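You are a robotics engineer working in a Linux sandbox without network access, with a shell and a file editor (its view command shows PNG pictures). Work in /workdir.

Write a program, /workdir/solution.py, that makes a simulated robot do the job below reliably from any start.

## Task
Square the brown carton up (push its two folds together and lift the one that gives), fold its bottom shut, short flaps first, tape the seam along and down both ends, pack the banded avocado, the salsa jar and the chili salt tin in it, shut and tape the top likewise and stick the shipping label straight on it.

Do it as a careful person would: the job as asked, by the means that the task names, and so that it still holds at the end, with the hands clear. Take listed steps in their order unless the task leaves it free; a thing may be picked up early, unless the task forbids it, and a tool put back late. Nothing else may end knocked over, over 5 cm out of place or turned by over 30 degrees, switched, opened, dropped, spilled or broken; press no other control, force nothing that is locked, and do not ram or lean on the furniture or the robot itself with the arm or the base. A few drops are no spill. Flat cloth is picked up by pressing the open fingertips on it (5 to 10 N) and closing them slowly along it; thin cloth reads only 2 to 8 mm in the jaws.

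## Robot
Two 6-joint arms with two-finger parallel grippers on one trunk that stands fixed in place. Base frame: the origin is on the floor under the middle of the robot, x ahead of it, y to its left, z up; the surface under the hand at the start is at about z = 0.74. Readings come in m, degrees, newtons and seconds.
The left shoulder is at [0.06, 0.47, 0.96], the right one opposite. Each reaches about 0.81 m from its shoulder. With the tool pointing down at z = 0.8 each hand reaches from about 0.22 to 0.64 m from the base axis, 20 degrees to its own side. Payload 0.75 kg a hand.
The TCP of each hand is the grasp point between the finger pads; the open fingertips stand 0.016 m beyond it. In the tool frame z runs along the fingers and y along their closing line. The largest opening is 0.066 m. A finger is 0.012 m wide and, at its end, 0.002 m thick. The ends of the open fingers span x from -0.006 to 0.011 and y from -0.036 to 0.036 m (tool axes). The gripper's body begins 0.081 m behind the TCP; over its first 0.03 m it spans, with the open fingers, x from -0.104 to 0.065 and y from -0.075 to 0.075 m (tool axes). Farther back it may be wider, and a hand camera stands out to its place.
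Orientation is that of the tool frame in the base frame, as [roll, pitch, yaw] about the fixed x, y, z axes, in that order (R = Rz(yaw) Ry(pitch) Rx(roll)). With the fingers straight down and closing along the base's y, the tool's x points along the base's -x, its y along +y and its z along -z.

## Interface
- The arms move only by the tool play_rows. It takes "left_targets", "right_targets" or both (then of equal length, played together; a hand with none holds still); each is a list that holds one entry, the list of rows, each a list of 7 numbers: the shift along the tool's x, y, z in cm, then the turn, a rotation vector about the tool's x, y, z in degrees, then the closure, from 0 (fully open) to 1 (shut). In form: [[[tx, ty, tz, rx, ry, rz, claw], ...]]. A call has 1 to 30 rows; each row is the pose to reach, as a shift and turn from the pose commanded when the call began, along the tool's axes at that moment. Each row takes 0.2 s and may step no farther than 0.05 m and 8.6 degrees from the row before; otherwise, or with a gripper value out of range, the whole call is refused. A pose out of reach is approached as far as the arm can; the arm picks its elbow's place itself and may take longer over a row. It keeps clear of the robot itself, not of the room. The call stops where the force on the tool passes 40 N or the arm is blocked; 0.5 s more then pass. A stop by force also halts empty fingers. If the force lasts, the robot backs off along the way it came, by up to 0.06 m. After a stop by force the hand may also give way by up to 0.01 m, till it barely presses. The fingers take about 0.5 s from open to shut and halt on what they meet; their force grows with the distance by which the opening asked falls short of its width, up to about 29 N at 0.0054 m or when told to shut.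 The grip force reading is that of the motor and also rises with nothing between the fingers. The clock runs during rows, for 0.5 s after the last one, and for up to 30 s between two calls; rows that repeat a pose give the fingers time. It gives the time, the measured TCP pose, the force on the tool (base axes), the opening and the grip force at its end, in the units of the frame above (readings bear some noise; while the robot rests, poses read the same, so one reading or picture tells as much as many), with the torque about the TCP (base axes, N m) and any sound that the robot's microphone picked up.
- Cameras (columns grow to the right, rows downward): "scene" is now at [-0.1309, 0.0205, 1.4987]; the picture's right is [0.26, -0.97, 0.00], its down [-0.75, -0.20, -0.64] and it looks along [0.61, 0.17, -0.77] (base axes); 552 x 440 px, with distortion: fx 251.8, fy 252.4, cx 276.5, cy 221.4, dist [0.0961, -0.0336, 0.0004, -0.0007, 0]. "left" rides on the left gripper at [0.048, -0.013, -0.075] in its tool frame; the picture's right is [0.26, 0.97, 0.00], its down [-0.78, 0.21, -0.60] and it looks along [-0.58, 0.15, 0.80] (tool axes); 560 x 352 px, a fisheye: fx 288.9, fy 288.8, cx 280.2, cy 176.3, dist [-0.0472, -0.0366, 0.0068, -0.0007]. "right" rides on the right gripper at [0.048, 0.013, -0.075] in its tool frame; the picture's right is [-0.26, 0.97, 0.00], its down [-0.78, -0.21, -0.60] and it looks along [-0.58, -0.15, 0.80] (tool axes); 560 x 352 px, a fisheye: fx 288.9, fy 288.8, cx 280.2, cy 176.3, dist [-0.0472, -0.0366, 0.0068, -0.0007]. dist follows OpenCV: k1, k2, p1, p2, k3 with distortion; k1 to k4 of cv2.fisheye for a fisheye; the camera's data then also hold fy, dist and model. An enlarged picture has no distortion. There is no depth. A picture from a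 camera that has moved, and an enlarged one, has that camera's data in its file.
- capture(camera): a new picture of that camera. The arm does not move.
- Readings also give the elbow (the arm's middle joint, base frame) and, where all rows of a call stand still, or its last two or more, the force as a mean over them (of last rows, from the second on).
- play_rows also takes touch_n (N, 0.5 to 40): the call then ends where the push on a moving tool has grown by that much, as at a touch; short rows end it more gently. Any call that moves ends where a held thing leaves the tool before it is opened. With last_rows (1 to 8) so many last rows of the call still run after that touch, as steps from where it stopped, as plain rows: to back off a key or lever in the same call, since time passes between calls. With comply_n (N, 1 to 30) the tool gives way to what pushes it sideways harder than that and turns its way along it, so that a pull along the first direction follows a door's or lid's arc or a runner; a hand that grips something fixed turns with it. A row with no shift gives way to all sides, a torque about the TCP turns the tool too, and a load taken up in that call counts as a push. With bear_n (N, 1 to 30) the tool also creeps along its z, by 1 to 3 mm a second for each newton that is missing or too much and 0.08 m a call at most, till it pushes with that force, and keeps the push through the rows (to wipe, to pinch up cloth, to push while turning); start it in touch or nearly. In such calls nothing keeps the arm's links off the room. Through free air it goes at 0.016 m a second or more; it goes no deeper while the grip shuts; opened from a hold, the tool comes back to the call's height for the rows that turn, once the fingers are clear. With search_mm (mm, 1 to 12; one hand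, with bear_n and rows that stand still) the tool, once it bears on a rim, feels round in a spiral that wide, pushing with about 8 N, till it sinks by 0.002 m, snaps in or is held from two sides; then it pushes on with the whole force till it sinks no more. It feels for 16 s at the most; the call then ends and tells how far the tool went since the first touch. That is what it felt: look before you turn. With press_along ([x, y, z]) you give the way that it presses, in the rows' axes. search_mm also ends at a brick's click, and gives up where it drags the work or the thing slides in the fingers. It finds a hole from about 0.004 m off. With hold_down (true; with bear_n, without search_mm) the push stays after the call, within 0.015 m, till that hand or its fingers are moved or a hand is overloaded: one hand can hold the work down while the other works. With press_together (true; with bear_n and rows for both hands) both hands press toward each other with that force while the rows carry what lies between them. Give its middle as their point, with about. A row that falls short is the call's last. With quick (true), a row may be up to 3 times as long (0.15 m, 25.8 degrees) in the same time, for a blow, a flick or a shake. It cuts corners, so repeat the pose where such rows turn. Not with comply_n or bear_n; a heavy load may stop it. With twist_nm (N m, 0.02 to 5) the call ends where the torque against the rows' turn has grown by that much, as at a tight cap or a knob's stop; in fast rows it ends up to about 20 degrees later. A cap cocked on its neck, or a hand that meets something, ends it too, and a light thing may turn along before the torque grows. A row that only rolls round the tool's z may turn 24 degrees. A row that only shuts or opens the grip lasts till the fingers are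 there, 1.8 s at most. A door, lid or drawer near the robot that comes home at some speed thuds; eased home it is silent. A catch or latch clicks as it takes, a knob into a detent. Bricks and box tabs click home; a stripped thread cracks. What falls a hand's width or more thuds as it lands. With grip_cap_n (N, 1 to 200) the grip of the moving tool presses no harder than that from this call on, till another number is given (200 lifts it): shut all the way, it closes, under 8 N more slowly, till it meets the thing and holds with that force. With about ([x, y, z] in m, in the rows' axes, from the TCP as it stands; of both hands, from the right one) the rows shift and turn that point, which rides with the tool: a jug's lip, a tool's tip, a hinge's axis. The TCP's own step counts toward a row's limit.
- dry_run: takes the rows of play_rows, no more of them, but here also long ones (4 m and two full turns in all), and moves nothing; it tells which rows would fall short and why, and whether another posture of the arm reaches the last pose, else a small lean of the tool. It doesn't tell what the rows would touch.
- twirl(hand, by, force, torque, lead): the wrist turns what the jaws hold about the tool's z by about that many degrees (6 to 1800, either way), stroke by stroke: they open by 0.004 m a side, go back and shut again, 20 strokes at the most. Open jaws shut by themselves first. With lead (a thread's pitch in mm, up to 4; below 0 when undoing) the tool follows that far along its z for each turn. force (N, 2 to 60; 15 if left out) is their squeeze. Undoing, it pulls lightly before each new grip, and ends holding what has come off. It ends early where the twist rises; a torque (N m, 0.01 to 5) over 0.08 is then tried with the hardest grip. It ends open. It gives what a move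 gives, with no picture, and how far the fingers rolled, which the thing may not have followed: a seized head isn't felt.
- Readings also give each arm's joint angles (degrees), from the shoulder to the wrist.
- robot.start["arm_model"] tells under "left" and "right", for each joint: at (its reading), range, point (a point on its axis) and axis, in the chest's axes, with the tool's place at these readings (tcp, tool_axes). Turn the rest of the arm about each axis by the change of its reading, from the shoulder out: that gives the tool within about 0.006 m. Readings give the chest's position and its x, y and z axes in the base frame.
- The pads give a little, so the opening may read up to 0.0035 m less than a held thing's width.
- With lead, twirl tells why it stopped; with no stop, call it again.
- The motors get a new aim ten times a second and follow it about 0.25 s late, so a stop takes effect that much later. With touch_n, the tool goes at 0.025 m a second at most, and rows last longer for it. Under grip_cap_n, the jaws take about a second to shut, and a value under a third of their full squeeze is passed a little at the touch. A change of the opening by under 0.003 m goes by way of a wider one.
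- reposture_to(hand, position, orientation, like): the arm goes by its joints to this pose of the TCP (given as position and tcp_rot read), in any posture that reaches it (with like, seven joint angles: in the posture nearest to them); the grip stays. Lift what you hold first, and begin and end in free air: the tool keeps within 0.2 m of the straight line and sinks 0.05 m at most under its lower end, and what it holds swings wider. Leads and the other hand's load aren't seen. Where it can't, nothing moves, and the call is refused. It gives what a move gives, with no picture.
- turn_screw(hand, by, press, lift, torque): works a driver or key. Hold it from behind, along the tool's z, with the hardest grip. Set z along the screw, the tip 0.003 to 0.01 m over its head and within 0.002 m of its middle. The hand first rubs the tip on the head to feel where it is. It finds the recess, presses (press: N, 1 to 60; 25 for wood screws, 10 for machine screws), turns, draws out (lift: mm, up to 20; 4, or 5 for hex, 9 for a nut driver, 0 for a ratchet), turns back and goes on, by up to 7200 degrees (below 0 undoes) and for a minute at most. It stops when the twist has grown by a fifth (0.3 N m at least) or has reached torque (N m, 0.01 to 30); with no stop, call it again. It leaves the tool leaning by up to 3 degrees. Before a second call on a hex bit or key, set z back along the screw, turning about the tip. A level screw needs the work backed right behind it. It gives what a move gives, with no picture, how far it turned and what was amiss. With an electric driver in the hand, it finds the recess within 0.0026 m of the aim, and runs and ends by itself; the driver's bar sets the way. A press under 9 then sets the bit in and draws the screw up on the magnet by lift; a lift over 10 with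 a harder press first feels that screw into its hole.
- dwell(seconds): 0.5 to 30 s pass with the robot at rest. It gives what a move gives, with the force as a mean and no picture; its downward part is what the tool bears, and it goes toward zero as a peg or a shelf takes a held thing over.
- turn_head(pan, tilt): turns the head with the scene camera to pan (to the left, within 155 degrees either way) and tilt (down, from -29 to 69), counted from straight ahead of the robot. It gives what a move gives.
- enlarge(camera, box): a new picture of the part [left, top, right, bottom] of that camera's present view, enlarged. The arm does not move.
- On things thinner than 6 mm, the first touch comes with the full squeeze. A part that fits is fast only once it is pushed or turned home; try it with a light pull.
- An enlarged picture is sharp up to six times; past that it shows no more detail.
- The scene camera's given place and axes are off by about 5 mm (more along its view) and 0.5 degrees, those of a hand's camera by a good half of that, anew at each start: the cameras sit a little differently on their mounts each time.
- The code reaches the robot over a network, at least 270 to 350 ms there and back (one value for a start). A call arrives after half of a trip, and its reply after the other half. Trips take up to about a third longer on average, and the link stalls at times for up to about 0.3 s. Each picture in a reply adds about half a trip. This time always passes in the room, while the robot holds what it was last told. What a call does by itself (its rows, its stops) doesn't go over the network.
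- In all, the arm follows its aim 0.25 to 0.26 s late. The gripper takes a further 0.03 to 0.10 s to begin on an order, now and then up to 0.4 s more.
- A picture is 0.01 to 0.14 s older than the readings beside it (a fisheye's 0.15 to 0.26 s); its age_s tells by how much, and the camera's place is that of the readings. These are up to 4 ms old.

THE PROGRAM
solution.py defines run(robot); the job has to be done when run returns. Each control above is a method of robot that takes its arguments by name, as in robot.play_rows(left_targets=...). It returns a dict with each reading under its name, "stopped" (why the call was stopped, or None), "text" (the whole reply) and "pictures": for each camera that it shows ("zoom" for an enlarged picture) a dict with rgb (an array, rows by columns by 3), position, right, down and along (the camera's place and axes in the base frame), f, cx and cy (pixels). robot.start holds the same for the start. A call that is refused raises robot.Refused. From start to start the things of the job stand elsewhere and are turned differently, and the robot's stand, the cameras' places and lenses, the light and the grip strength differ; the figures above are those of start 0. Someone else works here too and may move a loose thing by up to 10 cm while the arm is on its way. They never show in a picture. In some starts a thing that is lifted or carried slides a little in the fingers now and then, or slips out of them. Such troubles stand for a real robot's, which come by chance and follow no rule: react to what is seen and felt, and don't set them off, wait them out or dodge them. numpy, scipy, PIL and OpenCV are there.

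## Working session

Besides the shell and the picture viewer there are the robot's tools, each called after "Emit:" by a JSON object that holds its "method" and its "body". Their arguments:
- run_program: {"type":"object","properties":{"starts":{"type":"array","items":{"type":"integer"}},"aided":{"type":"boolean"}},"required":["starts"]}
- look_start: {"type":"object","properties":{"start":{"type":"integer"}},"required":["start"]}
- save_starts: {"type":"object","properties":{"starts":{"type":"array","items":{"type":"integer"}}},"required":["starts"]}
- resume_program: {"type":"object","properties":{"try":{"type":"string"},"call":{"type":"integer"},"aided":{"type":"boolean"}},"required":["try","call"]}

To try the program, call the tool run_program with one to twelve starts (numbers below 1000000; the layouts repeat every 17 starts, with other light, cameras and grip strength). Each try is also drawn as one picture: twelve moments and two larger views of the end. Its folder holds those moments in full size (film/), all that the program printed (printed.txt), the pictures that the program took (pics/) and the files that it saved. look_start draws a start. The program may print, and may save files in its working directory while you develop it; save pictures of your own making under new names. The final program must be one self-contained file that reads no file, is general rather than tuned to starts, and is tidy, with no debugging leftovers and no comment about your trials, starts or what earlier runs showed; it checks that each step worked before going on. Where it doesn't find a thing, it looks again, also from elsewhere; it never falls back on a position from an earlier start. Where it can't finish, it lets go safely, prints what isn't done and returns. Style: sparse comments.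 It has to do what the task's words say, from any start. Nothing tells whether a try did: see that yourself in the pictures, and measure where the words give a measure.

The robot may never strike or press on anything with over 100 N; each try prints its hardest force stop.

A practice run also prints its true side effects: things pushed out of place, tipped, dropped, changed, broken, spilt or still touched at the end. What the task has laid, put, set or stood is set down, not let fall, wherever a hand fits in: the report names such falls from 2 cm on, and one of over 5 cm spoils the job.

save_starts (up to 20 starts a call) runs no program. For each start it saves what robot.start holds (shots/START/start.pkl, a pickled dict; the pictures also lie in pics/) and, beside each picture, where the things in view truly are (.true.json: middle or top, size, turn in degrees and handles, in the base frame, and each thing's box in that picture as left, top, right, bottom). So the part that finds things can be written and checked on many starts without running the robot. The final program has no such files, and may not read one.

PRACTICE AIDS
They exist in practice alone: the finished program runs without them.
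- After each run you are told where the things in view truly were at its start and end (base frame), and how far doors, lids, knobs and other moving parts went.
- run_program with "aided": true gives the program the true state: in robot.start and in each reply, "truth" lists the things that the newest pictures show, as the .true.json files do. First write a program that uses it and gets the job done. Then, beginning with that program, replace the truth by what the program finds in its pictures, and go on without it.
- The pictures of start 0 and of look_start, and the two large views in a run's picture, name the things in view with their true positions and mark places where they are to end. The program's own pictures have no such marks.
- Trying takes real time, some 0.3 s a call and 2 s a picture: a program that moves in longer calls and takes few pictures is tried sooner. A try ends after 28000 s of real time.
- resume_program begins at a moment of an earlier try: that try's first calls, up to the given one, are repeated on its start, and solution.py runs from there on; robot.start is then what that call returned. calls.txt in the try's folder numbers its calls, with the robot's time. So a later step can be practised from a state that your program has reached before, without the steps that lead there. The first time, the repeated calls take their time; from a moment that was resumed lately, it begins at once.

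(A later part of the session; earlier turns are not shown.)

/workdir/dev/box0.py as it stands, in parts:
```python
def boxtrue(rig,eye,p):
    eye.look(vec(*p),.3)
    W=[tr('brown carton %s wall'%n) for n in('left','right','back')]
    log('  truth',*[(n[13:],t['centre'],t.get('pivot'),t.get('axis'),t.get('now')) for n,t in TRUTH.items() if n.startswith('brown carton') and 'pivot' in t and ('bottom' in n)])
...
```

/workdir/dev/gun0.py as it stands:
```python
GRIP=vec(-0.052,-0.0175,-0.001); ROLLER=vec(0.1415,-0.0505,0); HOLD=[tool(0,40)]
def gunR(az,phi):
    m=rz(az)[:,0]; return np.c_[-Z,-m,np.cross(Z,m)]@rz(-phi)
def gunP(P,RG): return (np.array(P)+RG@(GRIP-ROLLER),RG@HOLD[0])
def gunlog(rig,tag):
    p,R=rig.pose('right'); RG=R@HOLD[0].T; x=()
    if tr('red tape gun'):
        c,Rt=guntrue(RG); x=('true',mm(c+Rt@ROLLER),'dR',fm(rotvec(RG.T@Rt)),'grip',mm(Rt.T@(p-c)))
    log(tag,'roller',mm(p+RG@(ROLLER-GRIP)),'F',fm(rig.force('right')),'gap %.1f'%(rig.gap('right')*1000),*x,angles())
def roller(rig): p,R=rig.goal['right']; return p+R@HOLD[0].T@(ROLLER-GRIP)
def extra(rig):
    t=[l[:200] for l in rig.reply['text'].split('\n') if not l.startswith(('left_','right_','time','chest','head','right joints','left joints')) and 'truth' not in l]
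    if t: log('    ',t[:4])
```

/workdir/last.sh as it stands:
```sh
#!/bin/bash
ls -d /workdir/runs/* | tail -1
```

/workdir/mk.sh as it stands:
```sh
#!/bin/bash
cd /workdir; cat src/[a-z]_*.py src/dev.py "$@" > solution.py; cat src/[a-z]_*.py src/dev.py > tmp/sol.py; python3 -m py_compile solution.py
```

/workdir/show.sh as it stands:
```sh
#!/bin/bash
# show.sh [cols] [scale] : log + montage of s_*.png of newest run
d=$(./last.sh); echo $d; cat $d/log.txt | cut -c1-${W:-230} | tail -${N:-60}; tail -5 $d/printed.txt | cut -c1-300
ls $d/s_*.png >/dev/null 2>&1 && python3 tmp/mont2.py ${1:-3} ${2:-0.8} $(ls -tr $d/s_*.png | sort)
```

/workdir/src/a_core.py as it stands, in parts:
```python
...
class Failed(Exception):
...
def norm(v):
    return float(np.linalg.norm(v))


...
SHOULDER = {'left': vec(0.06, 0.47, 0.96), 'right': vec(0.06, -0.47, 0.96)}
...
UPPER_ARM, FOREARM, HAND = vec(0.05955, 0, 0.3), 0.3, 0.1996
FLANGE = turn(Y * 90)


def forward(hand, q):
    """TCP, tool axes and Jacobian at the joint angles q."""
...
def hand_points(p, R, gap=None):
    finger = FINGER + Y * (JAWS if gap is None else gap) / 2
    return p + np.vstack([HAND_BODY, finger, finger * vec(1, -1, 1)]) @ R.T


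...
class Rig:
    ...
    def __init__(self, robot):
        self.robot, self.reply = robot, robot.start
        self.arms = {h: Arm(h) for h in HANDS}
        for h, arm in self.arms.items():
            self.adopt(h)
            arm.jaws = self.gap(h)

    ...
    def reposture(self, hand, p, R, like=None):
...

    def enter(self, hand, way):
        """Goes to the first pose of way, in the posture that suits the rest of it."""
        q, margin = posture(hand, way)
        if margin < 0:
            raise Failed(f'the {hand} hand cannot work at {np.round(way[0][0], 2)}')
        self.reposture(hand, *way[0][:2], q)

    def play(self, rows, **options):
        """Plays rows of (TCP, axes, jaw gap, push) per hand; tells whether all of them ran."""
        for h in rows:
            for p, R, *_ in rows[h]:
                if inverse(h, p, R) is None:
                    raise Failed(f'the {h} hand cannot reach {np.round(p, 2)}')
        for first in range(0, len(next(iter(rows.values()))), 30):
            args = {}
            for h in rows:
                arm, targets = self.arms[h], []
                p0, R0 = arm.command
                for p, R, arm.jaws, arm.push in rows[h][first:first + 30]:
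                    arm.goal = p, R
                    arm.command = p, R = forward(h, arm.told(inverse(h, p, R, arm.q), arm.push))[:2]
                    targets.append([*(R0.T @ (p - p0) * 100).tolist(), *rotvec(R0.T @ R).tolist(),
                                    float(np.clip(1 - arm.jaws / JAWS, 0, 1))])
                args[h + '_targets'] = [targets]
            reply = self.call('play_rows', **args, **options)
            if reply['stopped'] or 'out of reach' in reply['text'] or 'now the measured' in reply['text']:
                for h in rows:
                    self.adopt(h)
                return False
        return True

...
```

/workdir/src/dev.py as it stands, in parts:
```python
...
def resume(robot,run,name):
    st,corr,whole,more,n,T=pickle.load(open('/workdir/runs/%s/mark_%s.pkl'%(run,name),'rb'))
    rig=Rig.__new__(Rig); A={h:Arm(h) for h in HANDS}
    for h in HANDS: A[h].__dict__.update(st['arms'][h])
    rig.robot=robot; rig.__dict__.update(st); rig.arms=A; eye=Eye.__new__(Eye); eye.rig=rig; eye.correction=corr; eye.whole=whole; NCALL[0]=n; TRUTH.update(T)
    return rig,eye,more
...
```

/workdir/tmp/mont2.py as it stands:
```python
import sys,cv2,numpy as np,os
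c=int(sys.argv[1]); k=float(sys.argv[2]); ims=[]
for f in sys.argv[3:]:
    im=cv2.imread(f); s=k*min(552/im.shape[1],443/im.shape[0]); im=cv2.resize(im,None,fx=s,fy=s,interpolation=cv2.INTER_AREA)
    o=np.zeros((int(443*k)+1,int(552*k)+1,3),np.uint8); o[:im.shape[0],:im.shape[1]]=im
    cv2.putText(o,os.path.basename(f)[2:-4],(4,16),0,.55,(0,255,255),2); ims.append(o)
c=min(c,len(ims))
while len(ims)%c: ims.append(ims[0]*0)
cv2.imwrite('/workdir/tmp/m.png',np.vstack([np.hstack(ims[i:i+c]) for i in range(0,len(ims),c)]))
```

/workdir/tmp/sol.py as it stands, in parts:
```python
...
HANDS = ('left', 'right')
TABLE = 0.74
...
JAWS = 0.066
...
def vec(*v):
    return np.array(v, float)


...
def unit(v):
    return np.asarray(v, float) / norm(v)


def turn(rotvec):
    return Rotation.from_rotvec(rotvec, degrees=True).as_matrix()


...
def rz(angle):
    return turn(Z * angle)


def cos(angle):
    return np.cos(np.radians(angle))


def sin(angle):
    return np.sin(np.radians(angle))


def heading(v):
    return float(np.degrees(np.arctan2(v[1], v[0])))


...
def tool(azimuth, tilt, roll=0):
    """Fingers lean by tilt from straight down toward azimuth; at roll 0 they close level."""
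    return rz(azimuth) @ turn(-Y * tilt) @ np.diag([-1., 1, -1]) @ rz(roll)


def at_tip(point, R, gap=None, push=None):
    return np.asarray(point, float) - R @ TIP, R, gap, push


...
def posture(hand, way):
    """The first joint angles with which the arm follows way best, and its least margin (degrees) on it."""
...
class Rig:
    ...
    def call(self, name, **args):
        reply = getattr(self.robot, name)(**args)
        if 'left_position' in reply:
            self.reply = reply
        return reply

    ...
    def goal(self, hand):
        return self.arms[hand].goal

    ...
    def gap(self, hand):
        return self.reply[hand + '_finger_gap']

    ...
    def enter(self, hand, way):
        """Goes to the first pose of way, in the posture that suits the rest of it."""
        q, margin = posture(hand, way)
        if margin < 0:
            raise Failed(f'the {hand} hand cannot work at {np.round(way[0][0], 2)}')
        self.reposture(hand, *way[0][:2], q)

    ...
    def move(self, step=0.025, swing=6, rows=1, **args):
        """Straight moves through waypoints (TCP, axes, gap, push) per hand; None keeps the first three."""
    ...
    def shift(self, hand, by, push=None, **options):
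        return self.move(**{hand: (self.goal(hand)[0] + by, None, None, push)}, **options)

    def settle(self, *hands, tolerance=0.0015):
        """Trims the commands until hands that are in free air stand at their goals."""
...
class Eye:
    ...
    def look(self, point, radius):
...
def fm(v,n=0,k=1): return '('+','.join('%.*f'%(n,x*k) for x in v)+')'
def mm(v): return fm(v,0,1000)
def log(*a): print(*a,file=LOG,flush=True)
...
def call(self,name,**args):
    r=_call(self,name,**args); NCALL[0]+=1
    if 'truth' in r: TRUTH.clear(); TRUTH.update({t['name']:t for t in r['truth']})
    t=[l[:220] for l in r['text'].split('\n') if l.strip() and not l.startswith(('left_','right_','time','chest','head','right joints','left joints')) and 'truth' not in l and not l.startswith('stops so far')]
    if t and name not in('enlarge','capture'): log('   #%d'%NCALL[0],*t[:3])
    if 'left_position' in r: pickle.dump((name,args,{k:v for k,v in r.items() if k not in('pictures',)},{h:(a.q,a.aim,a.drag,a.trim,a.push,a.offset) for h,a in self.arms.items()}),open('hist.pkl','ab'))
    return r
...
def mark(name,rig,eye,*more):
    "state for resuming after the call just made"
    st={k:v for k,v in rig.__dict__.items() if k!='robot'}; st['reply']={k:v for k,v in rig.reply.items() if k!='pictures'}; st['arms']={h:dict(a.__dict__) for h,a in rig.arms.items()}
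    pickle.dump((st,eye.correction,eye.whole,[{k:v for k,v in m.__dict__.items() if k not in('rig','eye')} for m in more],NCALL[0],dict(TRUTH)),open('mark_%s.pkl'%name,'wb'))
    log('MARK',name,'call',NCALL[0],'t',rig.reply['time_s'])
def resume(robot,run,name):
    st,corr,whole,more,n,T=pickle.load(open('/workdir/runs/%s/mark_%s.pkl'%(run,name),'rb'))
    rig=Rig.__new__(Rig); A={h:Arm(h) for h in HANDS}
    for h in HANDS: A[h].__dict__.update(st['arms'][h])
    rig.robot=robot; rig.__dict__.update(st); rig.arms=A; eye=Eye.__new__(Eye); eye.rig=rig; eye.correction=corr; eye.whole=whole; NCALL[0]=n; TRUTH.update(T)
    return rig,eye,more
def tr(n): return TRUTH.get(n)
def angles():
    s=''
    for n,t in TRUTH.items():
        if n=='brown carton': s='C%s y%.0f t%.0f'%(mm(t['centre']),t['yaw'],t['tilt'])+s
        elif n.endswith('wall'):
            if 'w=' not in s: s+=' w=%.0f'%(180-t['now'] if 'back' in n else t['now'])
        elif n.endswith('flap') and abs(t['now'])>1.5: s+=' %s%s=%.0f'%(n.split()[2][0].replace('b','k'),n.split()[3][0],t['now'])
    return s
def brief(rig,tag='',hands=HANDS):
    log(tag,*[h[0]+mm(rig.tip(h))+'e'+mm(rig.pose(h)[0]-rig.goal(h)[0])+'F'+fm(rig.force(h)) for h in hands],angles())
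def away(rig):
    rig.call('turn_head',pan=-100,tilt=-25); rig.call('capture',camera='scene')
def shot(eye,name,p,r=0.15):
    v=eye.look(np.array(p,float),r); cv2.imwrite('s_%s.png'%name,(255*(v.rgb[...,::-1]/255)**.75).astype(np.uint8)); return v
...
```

```bash
cd /workdir; ./show.sh 3 0.9
```

```text
/workdir/runs/036_start3
air 0 lag (2,1,3) F(10,8,-4) moved 0 lag (-1,1,1) F(-9,-8,2) moved 0
on l(244,451,1023)e(-2,1,-1)F(1,-1,-0) r(429,-129,753)e(-0,-2,-0)F(5,4,2) C(421,-9,745) y-86 t2 w=2
free flat 5 lag (5,-7,0) F(7,10,1) moved 22 lag (-8,11,0) F(-7,-11,9) moved -21
free flat 15 lag (7,-11,0) F(8,11,9) moved 17 lag (-8,13,0) F(-10,-14,22) moved -14
held l(419,40,749)e(1,-1,-2)F(8,-7,25) r(437,-139,754)e(8,-11,1)F(-7,-11,21) C(430,-11,742) y-86 t0 w=2
held flat 5 lag (6,-10,-1) F(7,11,2) moved 0 lag (-10,18,-1) F(-13,-17,14) moved -1
   #67 stopped in row 5 (right hand): the force on the tool passed its limit at 40 N (the readings are from after the stop); the commanded pose is now the measured one
held flat 15 lag (7,-10,-1) F(8,12,9) moved 0 lag (0,0,0) F(4,6,4) moved -1
on r(431,-128,757)e(2,-0,0)F(9,5,-1) C(433,-8,742) y-84 t0 w=2
held, tilt 5 lag (5,-8,-0) F(6,6,-1) moved 13 lag (-9,10,-0) F(-6,-10,14) moved -12
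held, tilt 15 lag (8,-12,-0) F(6,9,6) moved 6 lag (-8,17,1) F(-12,-16,29) moved -5
on r(431,-127,758)e(1,1,1)F(8,6,-1) C(438,-8,742) y-83 t0 w=2
held, tilt 5 lag (5,-7,-0) F(7,6,-0) moved 16 lag (-10,12,-0) F(-6,-10,12) moved -11
held, tilt 15 lag (8,-9,-1) F(7,9,7) moved 9 lag (-8,18,0) F(-12,-17,30) moved -7
on r(431,-126,753)e(1,1,-0)F(5,3,7) C(441,-12,742) y-82 t0 w=2
held, tilt 5 lag (5,-6,-0) F(7,6,-2) moved 24 lag (-10,11,-0) F(-7,-9,12) moved -20
held, tilt 15 lag (8,-10,-0) F(5,10,6) moved 8 lag (-9,19,1) F(-12,-18,29) moved -10
```

```bash
cd /workdir
cat >> dev/box0.py <<'E'
def truebox():
    "centre, axes (u,v,n) from the truth"
    g=lambda n:vec(*tr('brown carton '+n)['centre'])
    l,r=g('left wall'),g('right wall'); c=(l+r)/2; u=unit(r-l)
    v=unit(g('left wall')-vec(*tr('brown carton left bottom flap')['pivot'])) if tr('brown carton left bottom flap') else None
    return c,u,v
def tb(tag):
    try: c,u,v=truebox(); log('   ',tag,'c',mm(c),'u',fm(u,2),'v',fm(v,2),angles())
    except Exception as e: log('   ',tag,'no truth',e,angles())
E
cat > dev/t.py <<'E'
def run(robot):
    rig,eye,_=resume(robot,'032_start0','sq'); eye.look(vec(.36,-.12,.8),.3)
    C=tr('brown carton'); yaw=C['yaw']; u,v=rz(yaw)[:,0],rz(yaw)[:,1]; R0=rz(yaw)
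    c=truebox()[0]; hinge=vec(*tr('brown carton back bottom flap')['pivot']); log(c,hinge)
    c1=vec(.38,-.15,0); best=[]
    for roll in(90,-90):
        way=[]
        for a in(0,15,30,45,60,75,90):
            M=turn(-u*a); t=np.interp(a,(0,90),(66,-5)); R=tool(yaw+90,t,roll); k=min(1,a/30)
            cc=c*(1-k)+k*c1; cc[2]=TABLE+.121*sin(a)+.0735*cos(a)+k*.02
            way.append(at_tip(cc+M@(hinge-c)-R[:,2]*.025,R)[:2])
        pre=(way[0][0]-v*.06-Z*.004,way[0][1]); best.append((posture('right',[pre]+way)[1],roll,pre,way))
    m,roll,pre,way=max(best,key=lambda b:b[0]); log(m,roll)
    rig.shift('right',Z*.05); rig.enter('right',[(pre[0]+Z*.06,pre[1]),pre]+way)
    rig.move(right=(*pre,JAWS)); rig.move(right=(way[0][0]-Z*.004,)); brief(rig,'in'); shot(eye,'a',c,.25)
    rig.move(right=(*way[0],0),rows=5); rig.move(right=(),rows=2); brief(rig,'shut'); log(rig.gap('right')); tb('')
    for k in(2,4,6):
        rig.move(right=way[k-1:k+1]); brief(rig,k); shot(eye,'b%d'%k,c1+Z*.88,.25); tb('')
    for k in range(2): rig.call('dwell',seconds=5); tb('dwell')
    rig.move(right=(way[-1][0]-Z*.023,tool(yaw+90,0,roll)),step=.004); brief(rig,'down'); tb('')
    rig.move(right=(None,None,.03),rows=4); rig.shift('right',Z*.08); brief(rig,'free')
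    shot(eye,'c',c1+Z*.88,.25); tb(''); boxtrue(rig,eye,c1+Z*.88); mark('up',rig,eye)
    away(rig)
E
./mk.sh dev/box0.py dev/t.py
```

```text
(no output)
```

Emit:
{"method": "resume_program", "body": {"try": "032_start0", "call": 95, "aided": true}}

```text
start 0: the program ran to its end; ended at 191 s after 23 calls; force stops 0; side effects: none; picture: runs/037_start0/film.png
truly, at the start (base frame, m): brown carton middle [0.363, -0.065, 0.742], turned -89.0 degrees; banded avocado middle [0.316, 0.183, 0.772], turned -86.0 degrees; brown carton inside top [0.318, -0.066, 0.813], turned -89.0 degrees; salsa jar middle [0.383, 0.24, 0.778], turned -86.0 degrees; chili salt tin middle [0.388, 0.15, 0.761], turned -86.0 degrees; shipping label middle [0.534, 0.18, 0.815], turned -113.0 degrees; brown carton left wall middle [0.362, -0.035, 0.748], turned to 2.0 degrees (shut 90.0, open 0.0); brown carton left bottom flap middle [0.279, -0.037, 0.748], turned to 0.0 degrees (shut 90.0, open 0.0); brown carton front bottom flap middle [0.276, -0.067, 0.742], turned to 0.0 degrees (shut 90.0, open 0.0); brown carton left top flap middle [0.444, -0.033, 0.748], turned to 0.0 degrees (shut 90.0, open 0.0); brown carton front top flap middle [0.449, -0.063, 0.742], turned to 0.0 degrees (shut 90.0, open 0.0); brown carton back wall middle [0.366, -0.205, 0.751], turned to 178.0 degrees (shut 90.0, open 0.0); brown carton back bottom flap middle [0.279, -0.207, 0.751], turned to 0.0 degrees (shut 90.0, open 0.0); brown carton back top flap middle [0.452, -0.203, 0.751], turned to 0.0 degrees (shut 90.0, open 0.0); goods tray middle [0.352, 0.193, 0.746], turned -86.0 degrees; label feeder middle [0.558, 0.17, 0.777], turned -113.0 degrees
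truly, at the end (base frame, m): brown carton middle [0.311, -0.133, 0.861], turned -88.0 degrees; banded avocado middle [0.316, 0.183, 0.772], turned -86.0 degrees; brown carton inside top [0.383, -0.13, 0.906], turned -88.0 degrees; salsa jar middle [0.383, 0.24, 0.778], turned -86.0 degrees; chili salt tin middle [0.388, 0.15, 0.761], turned -86.0 degrees; shipping label middle [0.534, 0.18, 0.815], turned -113.0 degrees; brown carton back bottom flap middle [0.454, -0.158, 0.948], turned to -2.0 degrees (shut 90.0, open 0.0); brown carton right bottom flap middle [0.384, -0.247, 0.944], turned to 0.0 degrees (shut 90.0, open 0.0); brown carton left bottom flap middle [0.379, -0.043, 0.944], turned to 0.0 degrees (shut 90.0, open 0.0); brown carton front bottom flap middle [0.311, -0.133, 0.948], turned to 0.1 degrees (shut 90.0, open 0.0); brown carton back wall middle [0.452, -0.158, 0.861], turned to 102.1 degrees (shut 90.0, open 0.0); brown carton right wall middle [0.384, -0.247, 0.861], turned to 77.9 degrees (shut 90.0, open 0.0); brown carton left wall middle [0.379, -0.043, 0.861], turned to 77.9 degrees (shut 90.0, open 0.0); goods tray middle [0.352, 0.193, 0.746], turned -86.0 degrees; brown carton back top flap middle [0.451, -0.158, 0.775], turned to 1.6 degrees (shut 90.0, open 0.0); brown carton right top flap middle [0.384, -0.247, 0.779], turned to 0.0 degrees (shut 90.0, open 0.0)
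truly, parts that move: brown carton left wall turns from 90 (shut) to 0 (open) degrees: 2 at the start, 2 to 82.9 on the way, 77.9 at the end; brown carton left bottom flap turns from 90 (shut) to 0 (open) degrees: 0 at the start, 0 to 0 on the way, 0 at the end; brown carton front bottom flap turns from 90 (shut) to 0 (open) degrees: 0 at the start, 0 to 0.1 on the way, 0.1 at the end; brown carton left top flap turns from 90 (shut) to 0 (open) degrees: 0 at the start, 0 to 0 on the way, 0 at the end; brown carton front top flap turns from 90 (shut) to 0 (open) degrees: 0 at the start, 0 to 0.5 on the way, 0.5 at the end; brown carton back wall turns from 90 (shut) to 0 (open) degrees: 178 at the start, 97.1 to 178 on the way, 102.1 at the end; brown carton back bottom flap turns from 90 (shut) to 0 (open) degrees: 0 at the start, -16.3 to 0.6 on the way, -2 at the end; brown carton back top flap turns from 90 (shut) to 0 (open) degrees: 0 at the start, 0 to 2.1 on the way, 1.6 at the end
```

```bash
cd /workdir; W=600 ./show.sh 3 0.75
```

```text
/workdir/runs/037_start0
[ 0.36   -0.1335  0.813 ] [ 0.309 -0.143  0.884]
32.094802956355 -90
in l(350,170,956)e(-14,-5,5)F(2,-1,-0) r(285,-145,891)e(-1,-1,0)F(-2,-6,2) C(360,-125,742) y-89 t0 w=83
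shut l(350,170,956)e(-14,-5,5)F(1,-0,-1) r(288,-143,898)e(2,0,3)F(2,-0,-5) C(364,-122,743) y-88 t1 kb=-16 w=82
0.0033
     c (366,-130,814) u (0.03,-1.00,0.00) v (1.00,0.02,-0.02) C(364,-122,743) y-88 t1 kb=-16 w=82
2 l(350,170,956)e(-14,-5,5)F(1,-1,-1) r(353,-160,990)e(-1,-1,-0)F(1,2,-7) C(314,-133,825) y-87 t43 kb=-4 w=78
     c (360,-144,876) u (0.04,-1.00,0.00) v (0.73,0.02,-0.69) C(312,-132,825) y-87 t43 kb=-4 w=78
4 l(350,170,956)e(-14,-5,5)F(1,-2,-1) r(408,-156,1004)e(0,2,-1)F(-7,-8,-4) C(306,-130,868) y-88 t67 kb=-4 w=78
     c (371,-142,896) u (0.04,-1.00,-0.00) v (0.39,0.02,-0.92) C(305,-130,868) y-88 t67 kb=-4 w=78
6 l(349,170,956)e(-14,-5,5)F(-0,-1,-0) r(455,-159,957)e(2,-1,-0)F(-12,-9,-5) C(308,-132,871) y-88 t90 kb=-4 w=78
     c (378,-144,870) u (0.02,-1.00,-0.01) v (0.00,0.00,-1.00) C(308,-131,871) y-88 t90 kb=-4 w=78
    dwell c (380,-143,870) u (0.02,-1.00,-0.01) v (0.00,0.02,-1.00) C(308,-131,871) y-88 t90 kb=-4 w=78
    dwell c (380,-143,870) u (0.02,-1.00,-0.01) v (0.00,0.02,-1.00) C(309,-131,871) y-88 t90 kb=-4 w=78
down l(349,171,957)e(-14,-5,5)F(1,-0,-0) r(457,-158,948)e(2,-1,14)F(8,6,13) C(313,-133,863) y-88 t91 w=78 kt=2
     c (384,-145,862) u (0.02,-1.00,0.00) v (0.00,0.00,-1.00) C(313,-133,863) y-88 t91 w=78 kt=2
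free l(349,171,957)e(-14,-5,5)F(0,-1,-0) r(456,-158,1014)e(1,-1,-1)F(-12,-10,-6) C(311,-133,861) y-88 t90 kb=-2 w=78 kt=2
     c (382,-145,861) u (0.02,-1.00,0.00) v (0.00,0.00,-1.00) C(311,-133,861) y-88 t90 kb=-2 w=78 kt=2
  truth ('back bottom flap', [0.454, -0.158, 0.948], [0.452, -0.158, 0.912], [0.03, -1.0, 0.0], -2.0) ('right bottom flap', [0.384, -0.247, 0.944], [0.384, -0.247, 0.908], [-0.98, 0.18, 0.0], 0.0) ('left bottom flap', [0.379, -0.043, 0.944], [0.379, -0.043, 0.908], [0.98, -0.18, 0.0], 0.0) ('front bottom flap', [0.311, -0.133, 0.948], [0.311, -0.133, 0.912], [-0.03, 1.0, 0.0], 0.1)
MARK up call 116 t 185.9
```

View /workdir/tmp/m.png

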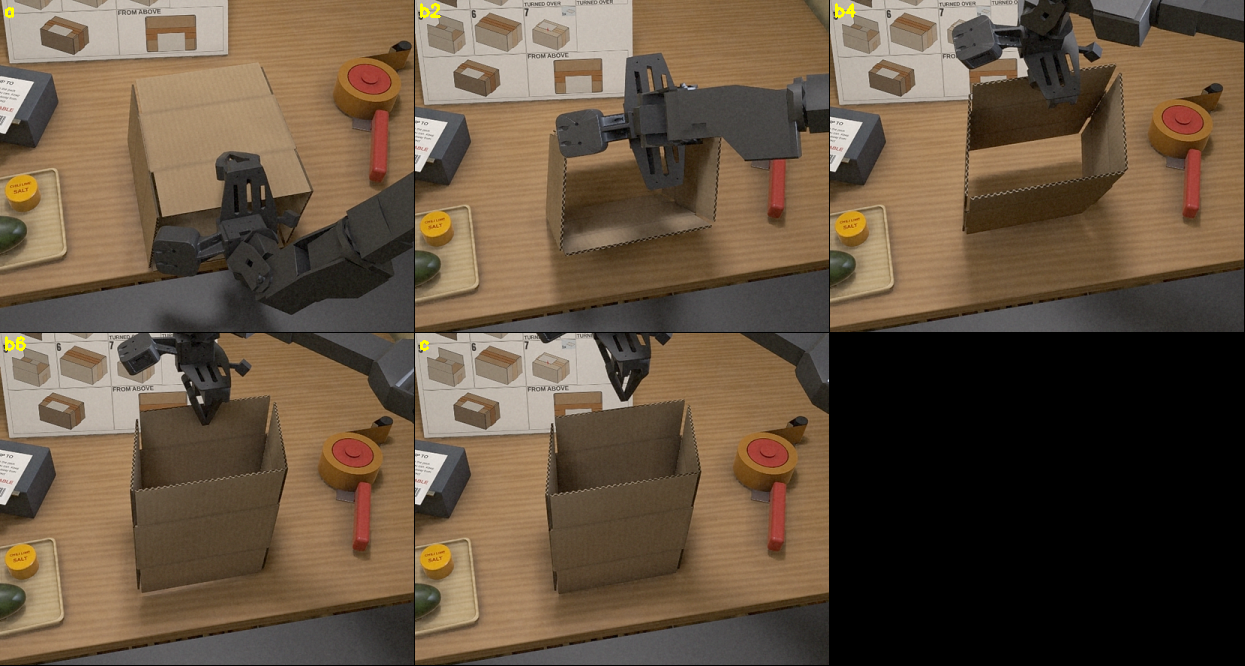

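```bash
cd /workdir
cat > dev/t.py <<'E'
def run(robot):
    rig,eye,_=resume(robot,'037_start0','up'); c=vec(.38,-.145,.9); eye.look(c,.3)
    H={}; I={}
    for h in HANDS:
        t=tr('brown carton %s bottom flap'%h); H[h]=vec(*t['pivot']); I[h]=unit(np.cross(t['axis'],Z))
    def pose(h,a,back=0,F=0):
        d=I[h]*sin(a)+Z*cos(a); n=-I[h]*cos(a)+Z*sin(a); r=np.interp(a,(0,90,135),(.045,.04,.032))
        return at_tip(H[h]+d*r+n*(.007+back),tool(heading(I[h]),np.interp(a,(0,90,135),(60,38,33))),.03,-n*F)
    rig.shift('right',Z*.04)
    for h in HANDS: rig.enter(h,[pose(h,0,.04)]+[pose(h,a) for a in(0,45,90,135)])
    rig.move(**{h:pose(h,0,.005) for h in HANDS}); brief(rig,'near')
    now=0
    for a,hold in((30,0),(60,0),(90,0),(90,10),(115,0),(135,0),(135,10)):
        rig.move(**{h:[pose(h,x,0,3) for x in np.linspace(now,a,5)] for h in HANDS},step=.008); eye.look(c,.3); brief(rig,'at %d'%a)
        if hold: rig.call('dwell',seconds=hold)
        if not hold and a>=90: shot(eye,'%d'%(a+100),c,.2)
        now=max(0,a-70); rig.move(**{h:[pose(h,x,.003) for x in np.linspace(a,now,5)] for h in HANDS},step=.008); log('      back',hold,angles())
    rig.move(**{h:(rig.goal(h)[0]-I[h]*.03+Z*.08,) for h in HANDS}); shot(eye,'z',c,.2); tb('end'); mark('short',rig,eye)
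    away(rig)
E
./mk.sh dev/box0.py dev/t.py
```

```text
(no output)
```

Emit:
{"method": "resume_program", "body": {"try": "037_start0", "call": 116, "aided": true}}

```text
start 0: the program ran to its end; ended at 268 s after 35 calls; force stops 0; side effects: none; picture: runs/038_start0/film.png
truly, at the start (base frame, m): brown carton middle [0.363, -0.065, 0.742], turned -89.0 degrees; banded avocado middle [0.316, 0.183, 0.772], turned -86.0 degrees; brown carton inside top [0.318, -0.066, 0.813], turned -89.0 degrees; salsa jar middle [0.383, 0.24, 0.778], turned -86.0 degrees; chili salt tin middle [0.388, 0.15, 0.761], turned -86.0 degrees; shipping label middle [0.534, 0.18, 0.815], turned -113.0 degrees; brown carton left wall middle [0.362, -0.035, 0.748], turned to 2.0 degrees (shut 90.0, open 0.0); brown carton left bottom flap middle [0.279, -0.037, 0.748], turned to 0.0 degrees (shut 90.0, open 0.0); brown carton front bottom flap middle [0.276, -0.067, 0.742], turned to 0.0 degrees (shut 90.0, open 0.0); brown carton left top flap middle [0.444, -0.033, 0.748], turned to 0.0 degrees (shut 90.0, open 0.0); brown carton front top flap middle [0.449, -0.063, 0.742], turned to 0.0 degrees (shut 90.0, open 0.0); brown carton back wall middle [0.366, -0.205, 0.751], turned to 178.0 degrees (shut 90.0, open 0.0); brown carton back bottom flap middle [0.279, -0.207, 0.751], turned to 0.0 degrees (shut 90.0, open 0.0); brown carton back top flap middle [0.452, -0.203, 0.751], turned to 0.0 degrees (shut 90.0, open 0.0); goods tray middle [0.352, 0.193, 0.746], turned -86.0 degrees; label feeder middle [0.558, 0.17, 0.777], turned -113.0 degrees
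truly, at the end (base frame, m): brown carton middle [0.283, -0.202, 0.861], turned -93.0 degrees; banded avocado middle [0.316, 0.183, 0.772], turned -86.0 degrees; brown carton inside top [0.355, -0.207, 0.906], turned -93.0 degrees; salsa jar middle [0.383, 0.24, 0.778], turned -86.0 degrees; chili salt tin middle [0.388, 0.15, 0.761], turned -86.0 degrees; shipping label middle [0.534, 0.18, 0.815], turned -113.0 degrees; brown carton back bottom flap middle [0.428, -0.226, 0.948], turned to -4.5 degrees (shut 90.0, open 0.0); brown carton right bottom flap middle [0.351, -0.294, 0.937], turned to 36.9 degrees (shut 90.0, open 0.0); brown carton left bottom flap middle [0.36, -0.113, 0.944], turned to 0.4 degrees (shut 90.0, open 0.0); brown carton front bottom flap middle [0.283, -0.202, 0.948], turned to -0.1 degrees (shut 90.0, open 0.0); brown carton back wall middle [0.425, -0.226, 0.861], turned to 96.1 degrees (shut 90.0, open 0.0); brown carton right wall middle [0.348, -0.316, 0.861], turned to 83.9 degrees (shut 90.0, open 0.0); brown carton left wall middle [0.36, -0.112, 0.861], turned to 83.9 degrees (shut 90.0, open 0.0); brown carton back top flap middle [0.425, -0.226, 0.775], turned to -0.6 degrees (shut 90.0, open 0.0); brown carton right top flap middle [0.348, -0.315, 0.779], turned to 0.8 degrees (shut 90.0, open 0.0); brown carton left top flap middle [0.36, -0.112, 0.779], turned to 0.0 degrees (shut 90.0, open 0.0)
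truly, parts that move: brown carton left wall turns from 90 (shut) to 0 (open) degrees: 2 at the start, 2 to 92.7 on the way, 83.9 at the end; brown carton left bottom flap turns from 90 (shut) to 0 (open) degrees: 0 at the start, 0 to 0.4 on the way, 0.4 at the end; brown carton front bottom flap turns from 90 (shut) to 0 (open) degrees: 0 at the start, -0.1 to 0.1 on the way, -0.1 at the end; brown carton left top flap turns from 90 (shut) to 0 (open) degrees: 0 at the start, 0 to 0 on the way, 0 at the end; brown carton front top flap turns from 90 (shut) to 0 (open) degrees: 0 at the start, 0 to 1.4 on the way, 1.4 at the end; brown carton back wall turns from 90 (shut) to 0 (open) degrees: 178 at the start, 87.3 to 178 on the way, 96.1 at the end; brown carton back bottom flap turns from 90 (shut) to 0 (open) degrees: 0 at the start, -16.3 to 0.6 on the way, -4.5 at the end; brown carton back top flap turns from 90 (shut) to 0 (open) degrees: 0 at the start, -5.6 to 4.3 on the way, -0.6 at the end
```

```bash
cd /workdir; ./show.sh 4 0.7
```

```text
/workdir/runs/038_start0
near l(381,-31,954)e(0,0,1)F(-7,8,0) r(388,-261,959)e(6,-2,6)F(-4,-2,6) C(298,-181,887) y-93 t87 rb=55 kb=-5 w=84
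at 30 l(371,-62,948)e(-6,-4,-1)F(-10,8,0) r(391,-229,953)e(4,2,4)F(-3,-1,4) C(301,-165,881) y-94 t88 rb=63 w=85 kb=-5
      back 0 C(297,-182,888) y-95 t88 rb=60 kb=-5 w=85
at 60 l(371,-76,932)e(-2,-1,-3)F(-8,9,0) r(390,-214,934)e(0,1,-1)F(-6,-2,2) C(302,-163,879) y-98 t89 rb=79 w=87 kb=-5
      back 0 C(299,-184,888) y-97 t89 rb=62 kb=-5 w=86
at 90 l(378,-78,909)e(6,5,-6)F(-9,14,-2) r(394,-205,921)e(3,3,6)F(-6,-3,11) C(304,-179,862) y-99 t90 rb=76 kb=-3 w=93 kt=3
      back 0 C(287,-200,861) y-95 t90 rb=47 kb=-2 w=86
at 90 l(374,-80,910)e(2,2,-5)F(-9,12,-0) r(403,-216,922)e(12,-8,7)F(-5,-8,12) C(294,-201,865) y-94 t91 kb=-3 rb=58 w=86 kt=4
      back 10 C(285,-208,867) y-94 t90 kb=-4 rb=38 w=85
at 115 l(376,-74,895)e(3,3,-4)F(-4,6,1) r(405,-220,914)e(14,-7,14)F(-1,-5,24) C(281,-205,865) y-94 t92 kb=-15 w=84 rb=41 kt=-6
      back 0 C(283,-209,861) y-94 t90 kb=-4 rb=34 w=84
at 135 l(377,-64,881)e(3,6,-9)F(3,-4,2) r(403,-224,912)e(13,-5,22)F(-4,-5,31) C(283,-208,864) y-95 t91 kb=-13 w=84 rb=41 kt=-4
      back 0 C(284,-202,861) y-94 t90 kb=-4 rb=37 w=84
at 135 l(377,-63,882)e(3,7,-8)F(1,-3,2) r(405,-223,911)e(14,-4,21)F(-3,-4,31) C(280,-210,864) y-93 t91 kb=-14 w=86 rb=38 kt=-5
      back 10 C(283,-202,861) y-93 t90 kb=-4 rb=37 w=84
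    end c (354,-214,861) u (-0.06,-1.00,0.00) v (0.00,0.00,-1.00) C(283,-202,861) y-93 t90 kb=-4 rb=37 w=84
MARK short call 149 t 264.0
```

View /workdir/tmp/m.png

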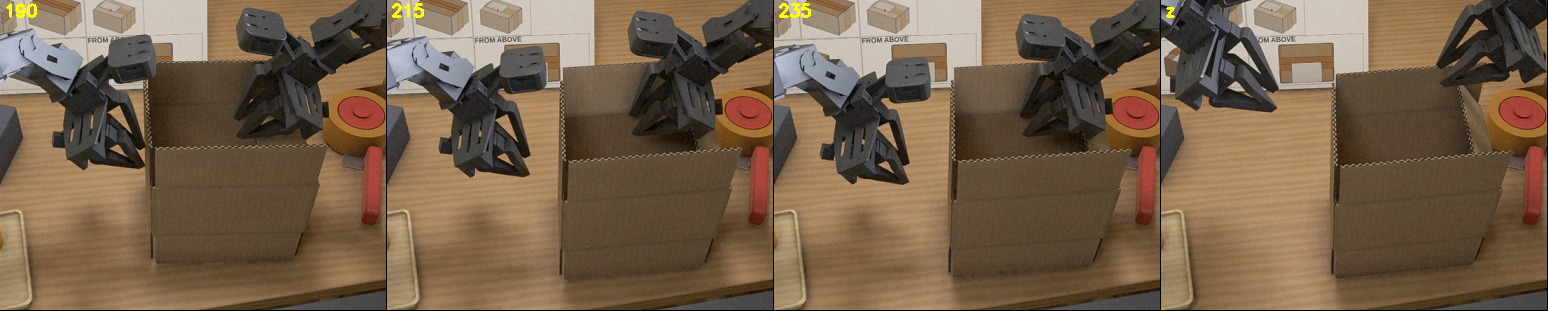

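```bash
cd /workdir; python3 - <<'E'
s=open('src/a_core.py').read()
i=s.index("    def enter("); j=s.index("    def play(self")
s=s[:i]+'''    def raised(self, hand, p, R):
        """The pose lifted until the hand is over everything on the table, and drawn in where that is out of reach."""
        p = p + Z * max(0, self.ceiling + 0.015 - hand_points(p, R)[:, 2].min())
        while norm(p - R[:, 2] * HAND - SHOULDER[hand]) > 0.598:
            p = p + unit((SHOULDER[hand] - p + R[:, 2] * HAND) * vec(1, 1, 0)) * 0.005
        return p, R

    def swing(self, hand, q):
        """Goes to the joint angles q, by way of the arm's own side if the hand would dip on the direct way."""
        now = self.arms[hand].q
        if min(hand_points(*forward(hand, now + t * (q - now))[:2])[:, 2].min()
               for t in np.linspace(0, 1, 13)) < self.ceiling:
            for wrist in (now[3:], q[3:]):
                via = np.r_[ASIDE, wrist]
                self.reposture(hand, *forward(hand, via)[:2], via)
        self.reposture(hand, *forward(hand, q)[:2], q)

    def rise(self, hand):
        self.move(**{hand: self.raised(hand, *self.goal(hand))})

    def enter(self, hand, way):
        """Goes over everything to the first pose of way, in the posture that suits the rest of it."""
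        q, margin = posture(hand, [self.raised(hand, *way[0][:2])] + way)
        if margin < 0:
            raise Failed(f'the {hand} hand cannot work at {np.round(way[0][0], 2)}')
        self.rise(hand)
        self.swing(hand, q)
        self.move(**{hand: way[0]})

    def park(self, *hands):
        for hand in hands:
            self.rise(hand)
            self.swing(hand, np.r_[ASIDE, 0, 85, 0])

'''+s[j:]
s=s.replace("self.robot, self.reply = robot, robot.start\n","self.robot, self.reply, self.ceiling = robot, robot.start, 0.84\n")
s=s.replace("FLANGE = turn(Y * 90)\n","FLANGE = turn(Y * 90)\nASIDE = vec(0, -30, 115)\n")
open('src/a_core.py','w').write(s)
s=open('src/dev.py').read()
s=s.replace("rig.robot=robot; rig.__dict__","rig.robot=robot; rig.ceiling=.84; rig.__dict__")
open('src/dev.py','w').write(s)
s=open('dev/t.py').read()
s=s.replace("    rig.shift('right',Z*.04)\n","    rig.ceiling=.995\n").replace("[pose(h,0,.04)]","[pose(h,0,.03)]")
open('dev/t.py','w').write(s)
E
./mk.sh dev/box0.py dev/t.py; cat > tmp/k.py <<'E'
import os; os.environ['OFFLINE']='1'
exec(open('solution.py').read())
for h in HANDS:
    p,R,_=forward(h,np.r_[ASIDE,0,85,0]); print(p,R[:,2],p-R[:,2]*HAND)
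E
python3 tmp/k.py
```

```text
[0.2951 0.47   1.0792] [ 0.1736  0.     -0.9848] [0.2604 0.47   1.2757]
[ 0.2951 -0.47    1.0792] [ 0.1736  0.     -0.9848] [ 0.2604 -0.47    1.2757]
```

Emit:
{"method": "resume_program", "body": {"try": "037_start0", "call": 116, "aided": true}}

```text
start 0: the program ran to its end; ended at 272 s after 38 calls; force stops 0; side effects: none; picture: runs/039_start0/film.png
truly, at the start (base frame, m): brown carton middle [0.363, -0.065, 0.742], turned -89.0 degrees; banded avocado middle [0.316, 0.183, 0.772], turned -86.0 degrees; brown carton inside top [0.318, -0.066, 0.813], turned -89.0 degrees; salsa jar middle [0.383, 0.24, 0.778], turned -86.0 degrees; chili salt tin middle [0.388, 0.15, 0.761], turned -86.0 degrees; shipping label middle [0.534, 0.18, 0.815], turned -113.0 degrees; brown carton left wall middle [0.362, -0.035, 0.748], turned to 2.0 degrees (shut 90.0, open 0.0); brown carton left bottom flap middle [0.279, -0.037, 0.748], turned to 0.0 degrees (shut 90.0, open 0.0); brown carton front bottom flap middle [0.276, -0.067, 0.742], turned to 0.0 degrees (shut 90.0, open 0.0); brown carton left top flap middle [0.444, -0.033, 0.748], turned to 0.0 degrees (shut 90.0, open 0.0); brown carton front top flap middle [0.449, -0.063, 0.742], turned to 0.0 degrees (shut 90.0, open 0.0); brown carton back wall middle [0.366, -0.205, 0.751], turned to 178.0 degrees (shut 90.0, open 0.0); brown carton back bottom flap middle [0.279, -0.207, 0.751], turned to 0.0 degrees (shut 90.0, open 0.0); brown carton back top flap middle [0.452, -0.203, 0.751], turned to 0.0 degrees (shut 90.0, open 0.0); goods tray middle [0.352, 0.193, 0.746], turned -86.0 degrees; label feeder middle [0.558, 0.17, 0.777], turned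 -113.0 degrees
truly, at the end (base frame, m): brown carton middle [0.331, -0.144, 0.861], turned -88.0 degrees; banded avocado middle [0.316, 0.183, 0.772], turned -86.0 degrees; brown carton inside top [0.403, -0.142, 0.906], turned -88.0 degrees; salsa jar middle [0.383, 0.24, 0.778], turned -86.0 degrees; chili salt tin middle [0.388, 0.15, 0.761], turned -86.0 degrees; shipping label middle [0.534, 0.18, 0.815], turned -113.0 degrees; brown carton right bottom flap middle [0.407, -0.213, 0.919], turned to 72.4 degrees (shut 90.0, open 0.0); brown carton left bottom flap middle [0.4, -0.079, 0.914], turned to 81.3 degrees (shut 90.0, open 0.0); brown carton front bottom flap middle [0.331, -0.144, 0.948], turned to -0.4 degrees (shut 90.0, open 0.0); brown carton back bottom flap middle [0.478, -0.146, 0.948], turned to -4.5 degrees (shut 90.0, open 0.0); brown carton left wall middle [0.4, -0.043, 0.861], turned to 87.2 degrees (shut 90.0, open 0.0); brown carton right wall middle [0.406, -0.247, 0.861], turned to 87.2 degrees (shut 90.0, open 0.0); brown carton back wall middle [0.475, -0.146, 0.861], turned to 92.8 degrees (shut 90.0, open 0.0); brown carton left top flap middle [0.4, -0.043, 0.779], turned to 0.0 degrees (shut 90.0, open 0.0); brown carton right top flap middle [0.406, -0.247, 0.779], turned to 0.0 degrees (shut 90.0, open 0.0); brown carton front top flap middle [0.331, -0.144, 0.775], turned to 0.3 degrees (shut 90.0, open 0.0)
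truly, parts that move: brown carton left wall turns from 90 (shut) to 0 (open) degrees: 2 at the start, 2 to 87.3 on the way, 87.2 at the end; brown carton left bottom flap turns from 90 (shut) to 0 (open) degrees: 0 at the start, 0 to 134.9 on the way, 81.3 at the end; brown carton front bottom flap turns from 90 (shut) to 0 (open) degrees: 0 at the start, -8.4 to 0.9 on the way, -0.4 at the end; brown carton left top flap turns from 90 (shut) to 0 (open) degrees: 0 at the start, 0 to 0 on the way, 0 at the end; brown carton front top flap turns from 90 (shut) to 0 (open) degrees: 0 at the start, -9.2 to 1.4 on the way, 0.3 at the end; brown carton back wall turns from 90 (shut) to 0 (open) degrees: 178 at the start, 92.7 to 178 on the way, 92.8 at the end; brown carton back bottom flap turns from 90 (shut) to 0 (open) degrees: 0 at the start, -14 to 0 on the way, -4.5 at the end; brown carton back top flap turns from 90 (shut) to 0 (open) degrees: 0 at the start, 0 to 15.3 on the way, 15.3 at the end
```

```bash
cd /workdir; ./show.sh 4 0.7
```

```text
/workdir/runs/039_start0
near l(381,-31,954)e(0,0,1)F(-8,7,1) r(381,-258,952)e(-1,1,-1)F(-7,-1,1) C(311,-133,861) y-88 t90 w=78 kb=-2 kt=2
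at 30 l(378,-57,951)e(2,1,2)F(-8,12,2) r(390,-234,950)e(3,-3,1)F(-7,-6,3) C(315,-132,861) y-88 t90 rb=23 lb=23 w=78 fb=-2 kb=-2 kt=5
      back 0 C(314,-132,861) y-88 t90 lb=9 rb=9 w=77 kb=-2
at 60 l(381,-72,943)e(7,3,8)F(-8,13,7) r(396,-219,940)e(6,-5,5)F(-7,-8,11) C(323,-135,861) y-88 t90 rb=49 lb=42 w=78 fb=-7 kb=-10 kt=7
      back 0 C(318,-137,861) y-88 t90 lb=20 rb=23 w=81 kb=-4
at 90 l(389,-79,934)e(16,4,19)F(-4,10,12) r(404,-213,931)e(12,-6,15)F(-10,-10,20) C(337,-140,860) y-88 t90 rb=65 lb=55 fb=-8 w=82 kb=-14 kt=15
      back 0 C(323,-141,861) y-88 t90 lb=28 rb=34 w=85 kb=-4
at 90 l(385,-79,930)e(13,3,15)F(-5,10,10) r(402,-214,927)e(10,-6,12)F(-8,-9,18) C(338,-143,861) y-88 t90 rb=71 lb=62 w=84 fb=-6 kb=-10 ft=-9
      back 10 C(327,-144,861) y-89 t90 lb=37 rb=42 w=86 kb=-4
at 115 l(375,-80,906)e(2,-2,7)F(-3,3,6) r(390,-212,903)e(0,0,4)F(-6,-2,14) C(330,-144,861) y-89 t90 rb=114 lb=108 w=87 kb=-4
      back 0 C(329,-144,861) y-89 t90 rb=62 lb=58 w=87 kb=-4
at 135 l(375,-71,895)e(1,-0,5)F(2,-4,7) r(391,-214,902)e(2,5,12)F(0,1,25) C(332,-144,861) y-89 t90 rb=118 lb=135 w=87 kb=-4
      back 0 C(331,-144,861) y-88 t90 rb=67 lb=74 w=87 kb=-4
at 135 l(374,-72,894)e(0,-2,4)F(-1,-4,7) r(392,-215,902)e(3,5,12)F(1,1,23) C(332,-144,861) y-88 t90 rb=119 lb=135 w=87 kb=-4
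      back 10 C(331,-144,861) y-88 t90 rb=72 lb=81 w=87 kb=-4
    end c (403,-145,861) u (0.03,-1.00,0.00) v (0.00,0.00,-1.00) C(331,-144,861) y-88 t90 rb=72 lb=81 kb=-4 w=87
MARK short call 152 t 267.9
```

View /workdir/tmp/m.png

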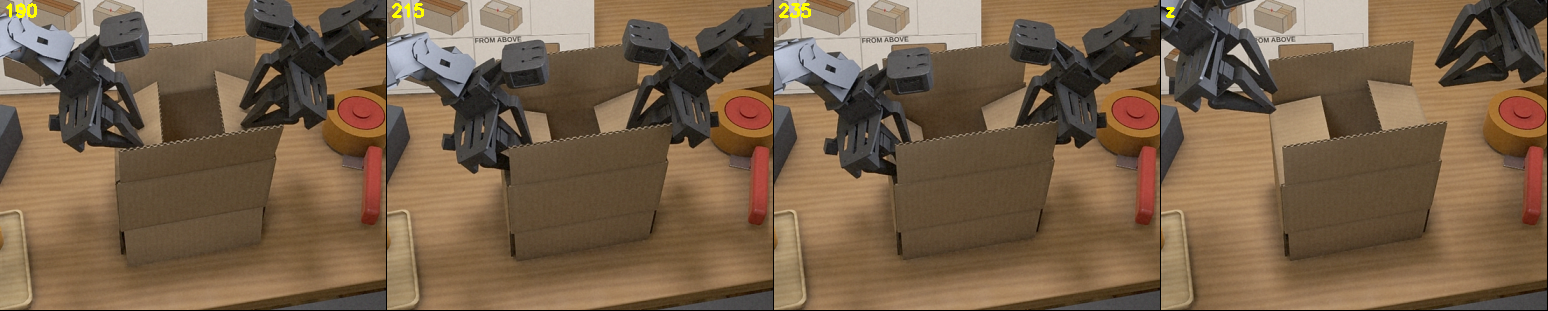

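```bash
cd /workdir
cat >> dev/box0.py <<'E'
def grabgun(rig,eye):
    eye.look(vec(.45,-.48,.77),.2); t=tr('red tape gun'); RG=rz(t['yaw']); p=vec(*t['centre'])+RG@GRIP; R=RG@tool(0,36)
    rig.enter('right',[(p-R[:,2]*.08,R,JAWS),(p,R)]); rig.move(right=(p,R),step=.01); rig.settle('right')
    rig.move(right=(None,None,0),rows=5); rig.move(right=(),rows=2); log('gap',rig.gap('right'))
    rig.arms['right'].load=(.3,HOLD[0].T@(vec(.02,0,0)-GRIP)); rig.move(right=(p+Z*.06,RG@HOLD[0]),step=.01); brief(rig,'gun up',['right']); gunlog(rig,'held')
    return p,R
E
cat > dev/t.py <<'E'
def run(robot):
    rig,eye,_=resume(robot,'039_start0','short'); c=vec(.40,-.145,.9); eye.look(c,.3)
    H={}; I={}; AZ={'left':-50,'right':130}
    for h,n in zip(HANDS,('front','back')):
        t=tr('brown carton %s bottom flap'%n); H[h]=vec(*t['pivot']); I[h]=unit(np.cross(t['axis'],Z))
    def pose(h,a,back=0,F=0):
        d=I[h]*sin(a)+Z*cos(a); n=-I[h]*cos(a)+Z*sin(a); r=np.interp(a,(0,90),(.058,.045))
        return at_tip(H[h]+d*r+n*(.006+back),tool(AZ[h],np.interp(a,(0,90),(65,48))),0,-n*F)
    for h in HANDS: rig.enter(h,[pose(h,-5,.025)]+[pose(h,a) for a in(0,45,90)])
    for a0,a in((0,30),(30,50),(50,70),(70,90)):
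        rig.move(**{h:[pose(h,x,0,4) for x in np.linspace(a0,a,3)] for h in HANDS},step=.008); eye.look(c,.3); brief(rig,'at %d'%a)
    shot(eye,'a',c,.2); rig.call('dwell',seconds=20)
    rig.move(**{h:[pose(h,x,.003) for x in np.linspace(90,30,4)] for h in HANDS},step=.008)
    rig.park('right'); rig.rise('left'); shot(eye,'b',c,.2); tb('rest'); c,u,v=truebox(); top=c+Z*.055
    R=tool(heading(u),45); rig.enter('left',[at_tip(top-u*.05+Z*.05,R,JAWS),at_tip(top-u*.05,R)])
    rig.move(left=at_tip(top-u*.05+Z*.005,R,JAWS,-Z*10),step=.006); shot(eye,'c',c,.2); brief(rig,'hold')
    G=grabgun(rig,eye); pickle.dump(G,open('G.pkl','wb')); mark('gun',rig,eye)
    away(rig)
E
./mk.sh dev/gun0.py dev/box0.py dev/t.py
```

```text
(no output)
```

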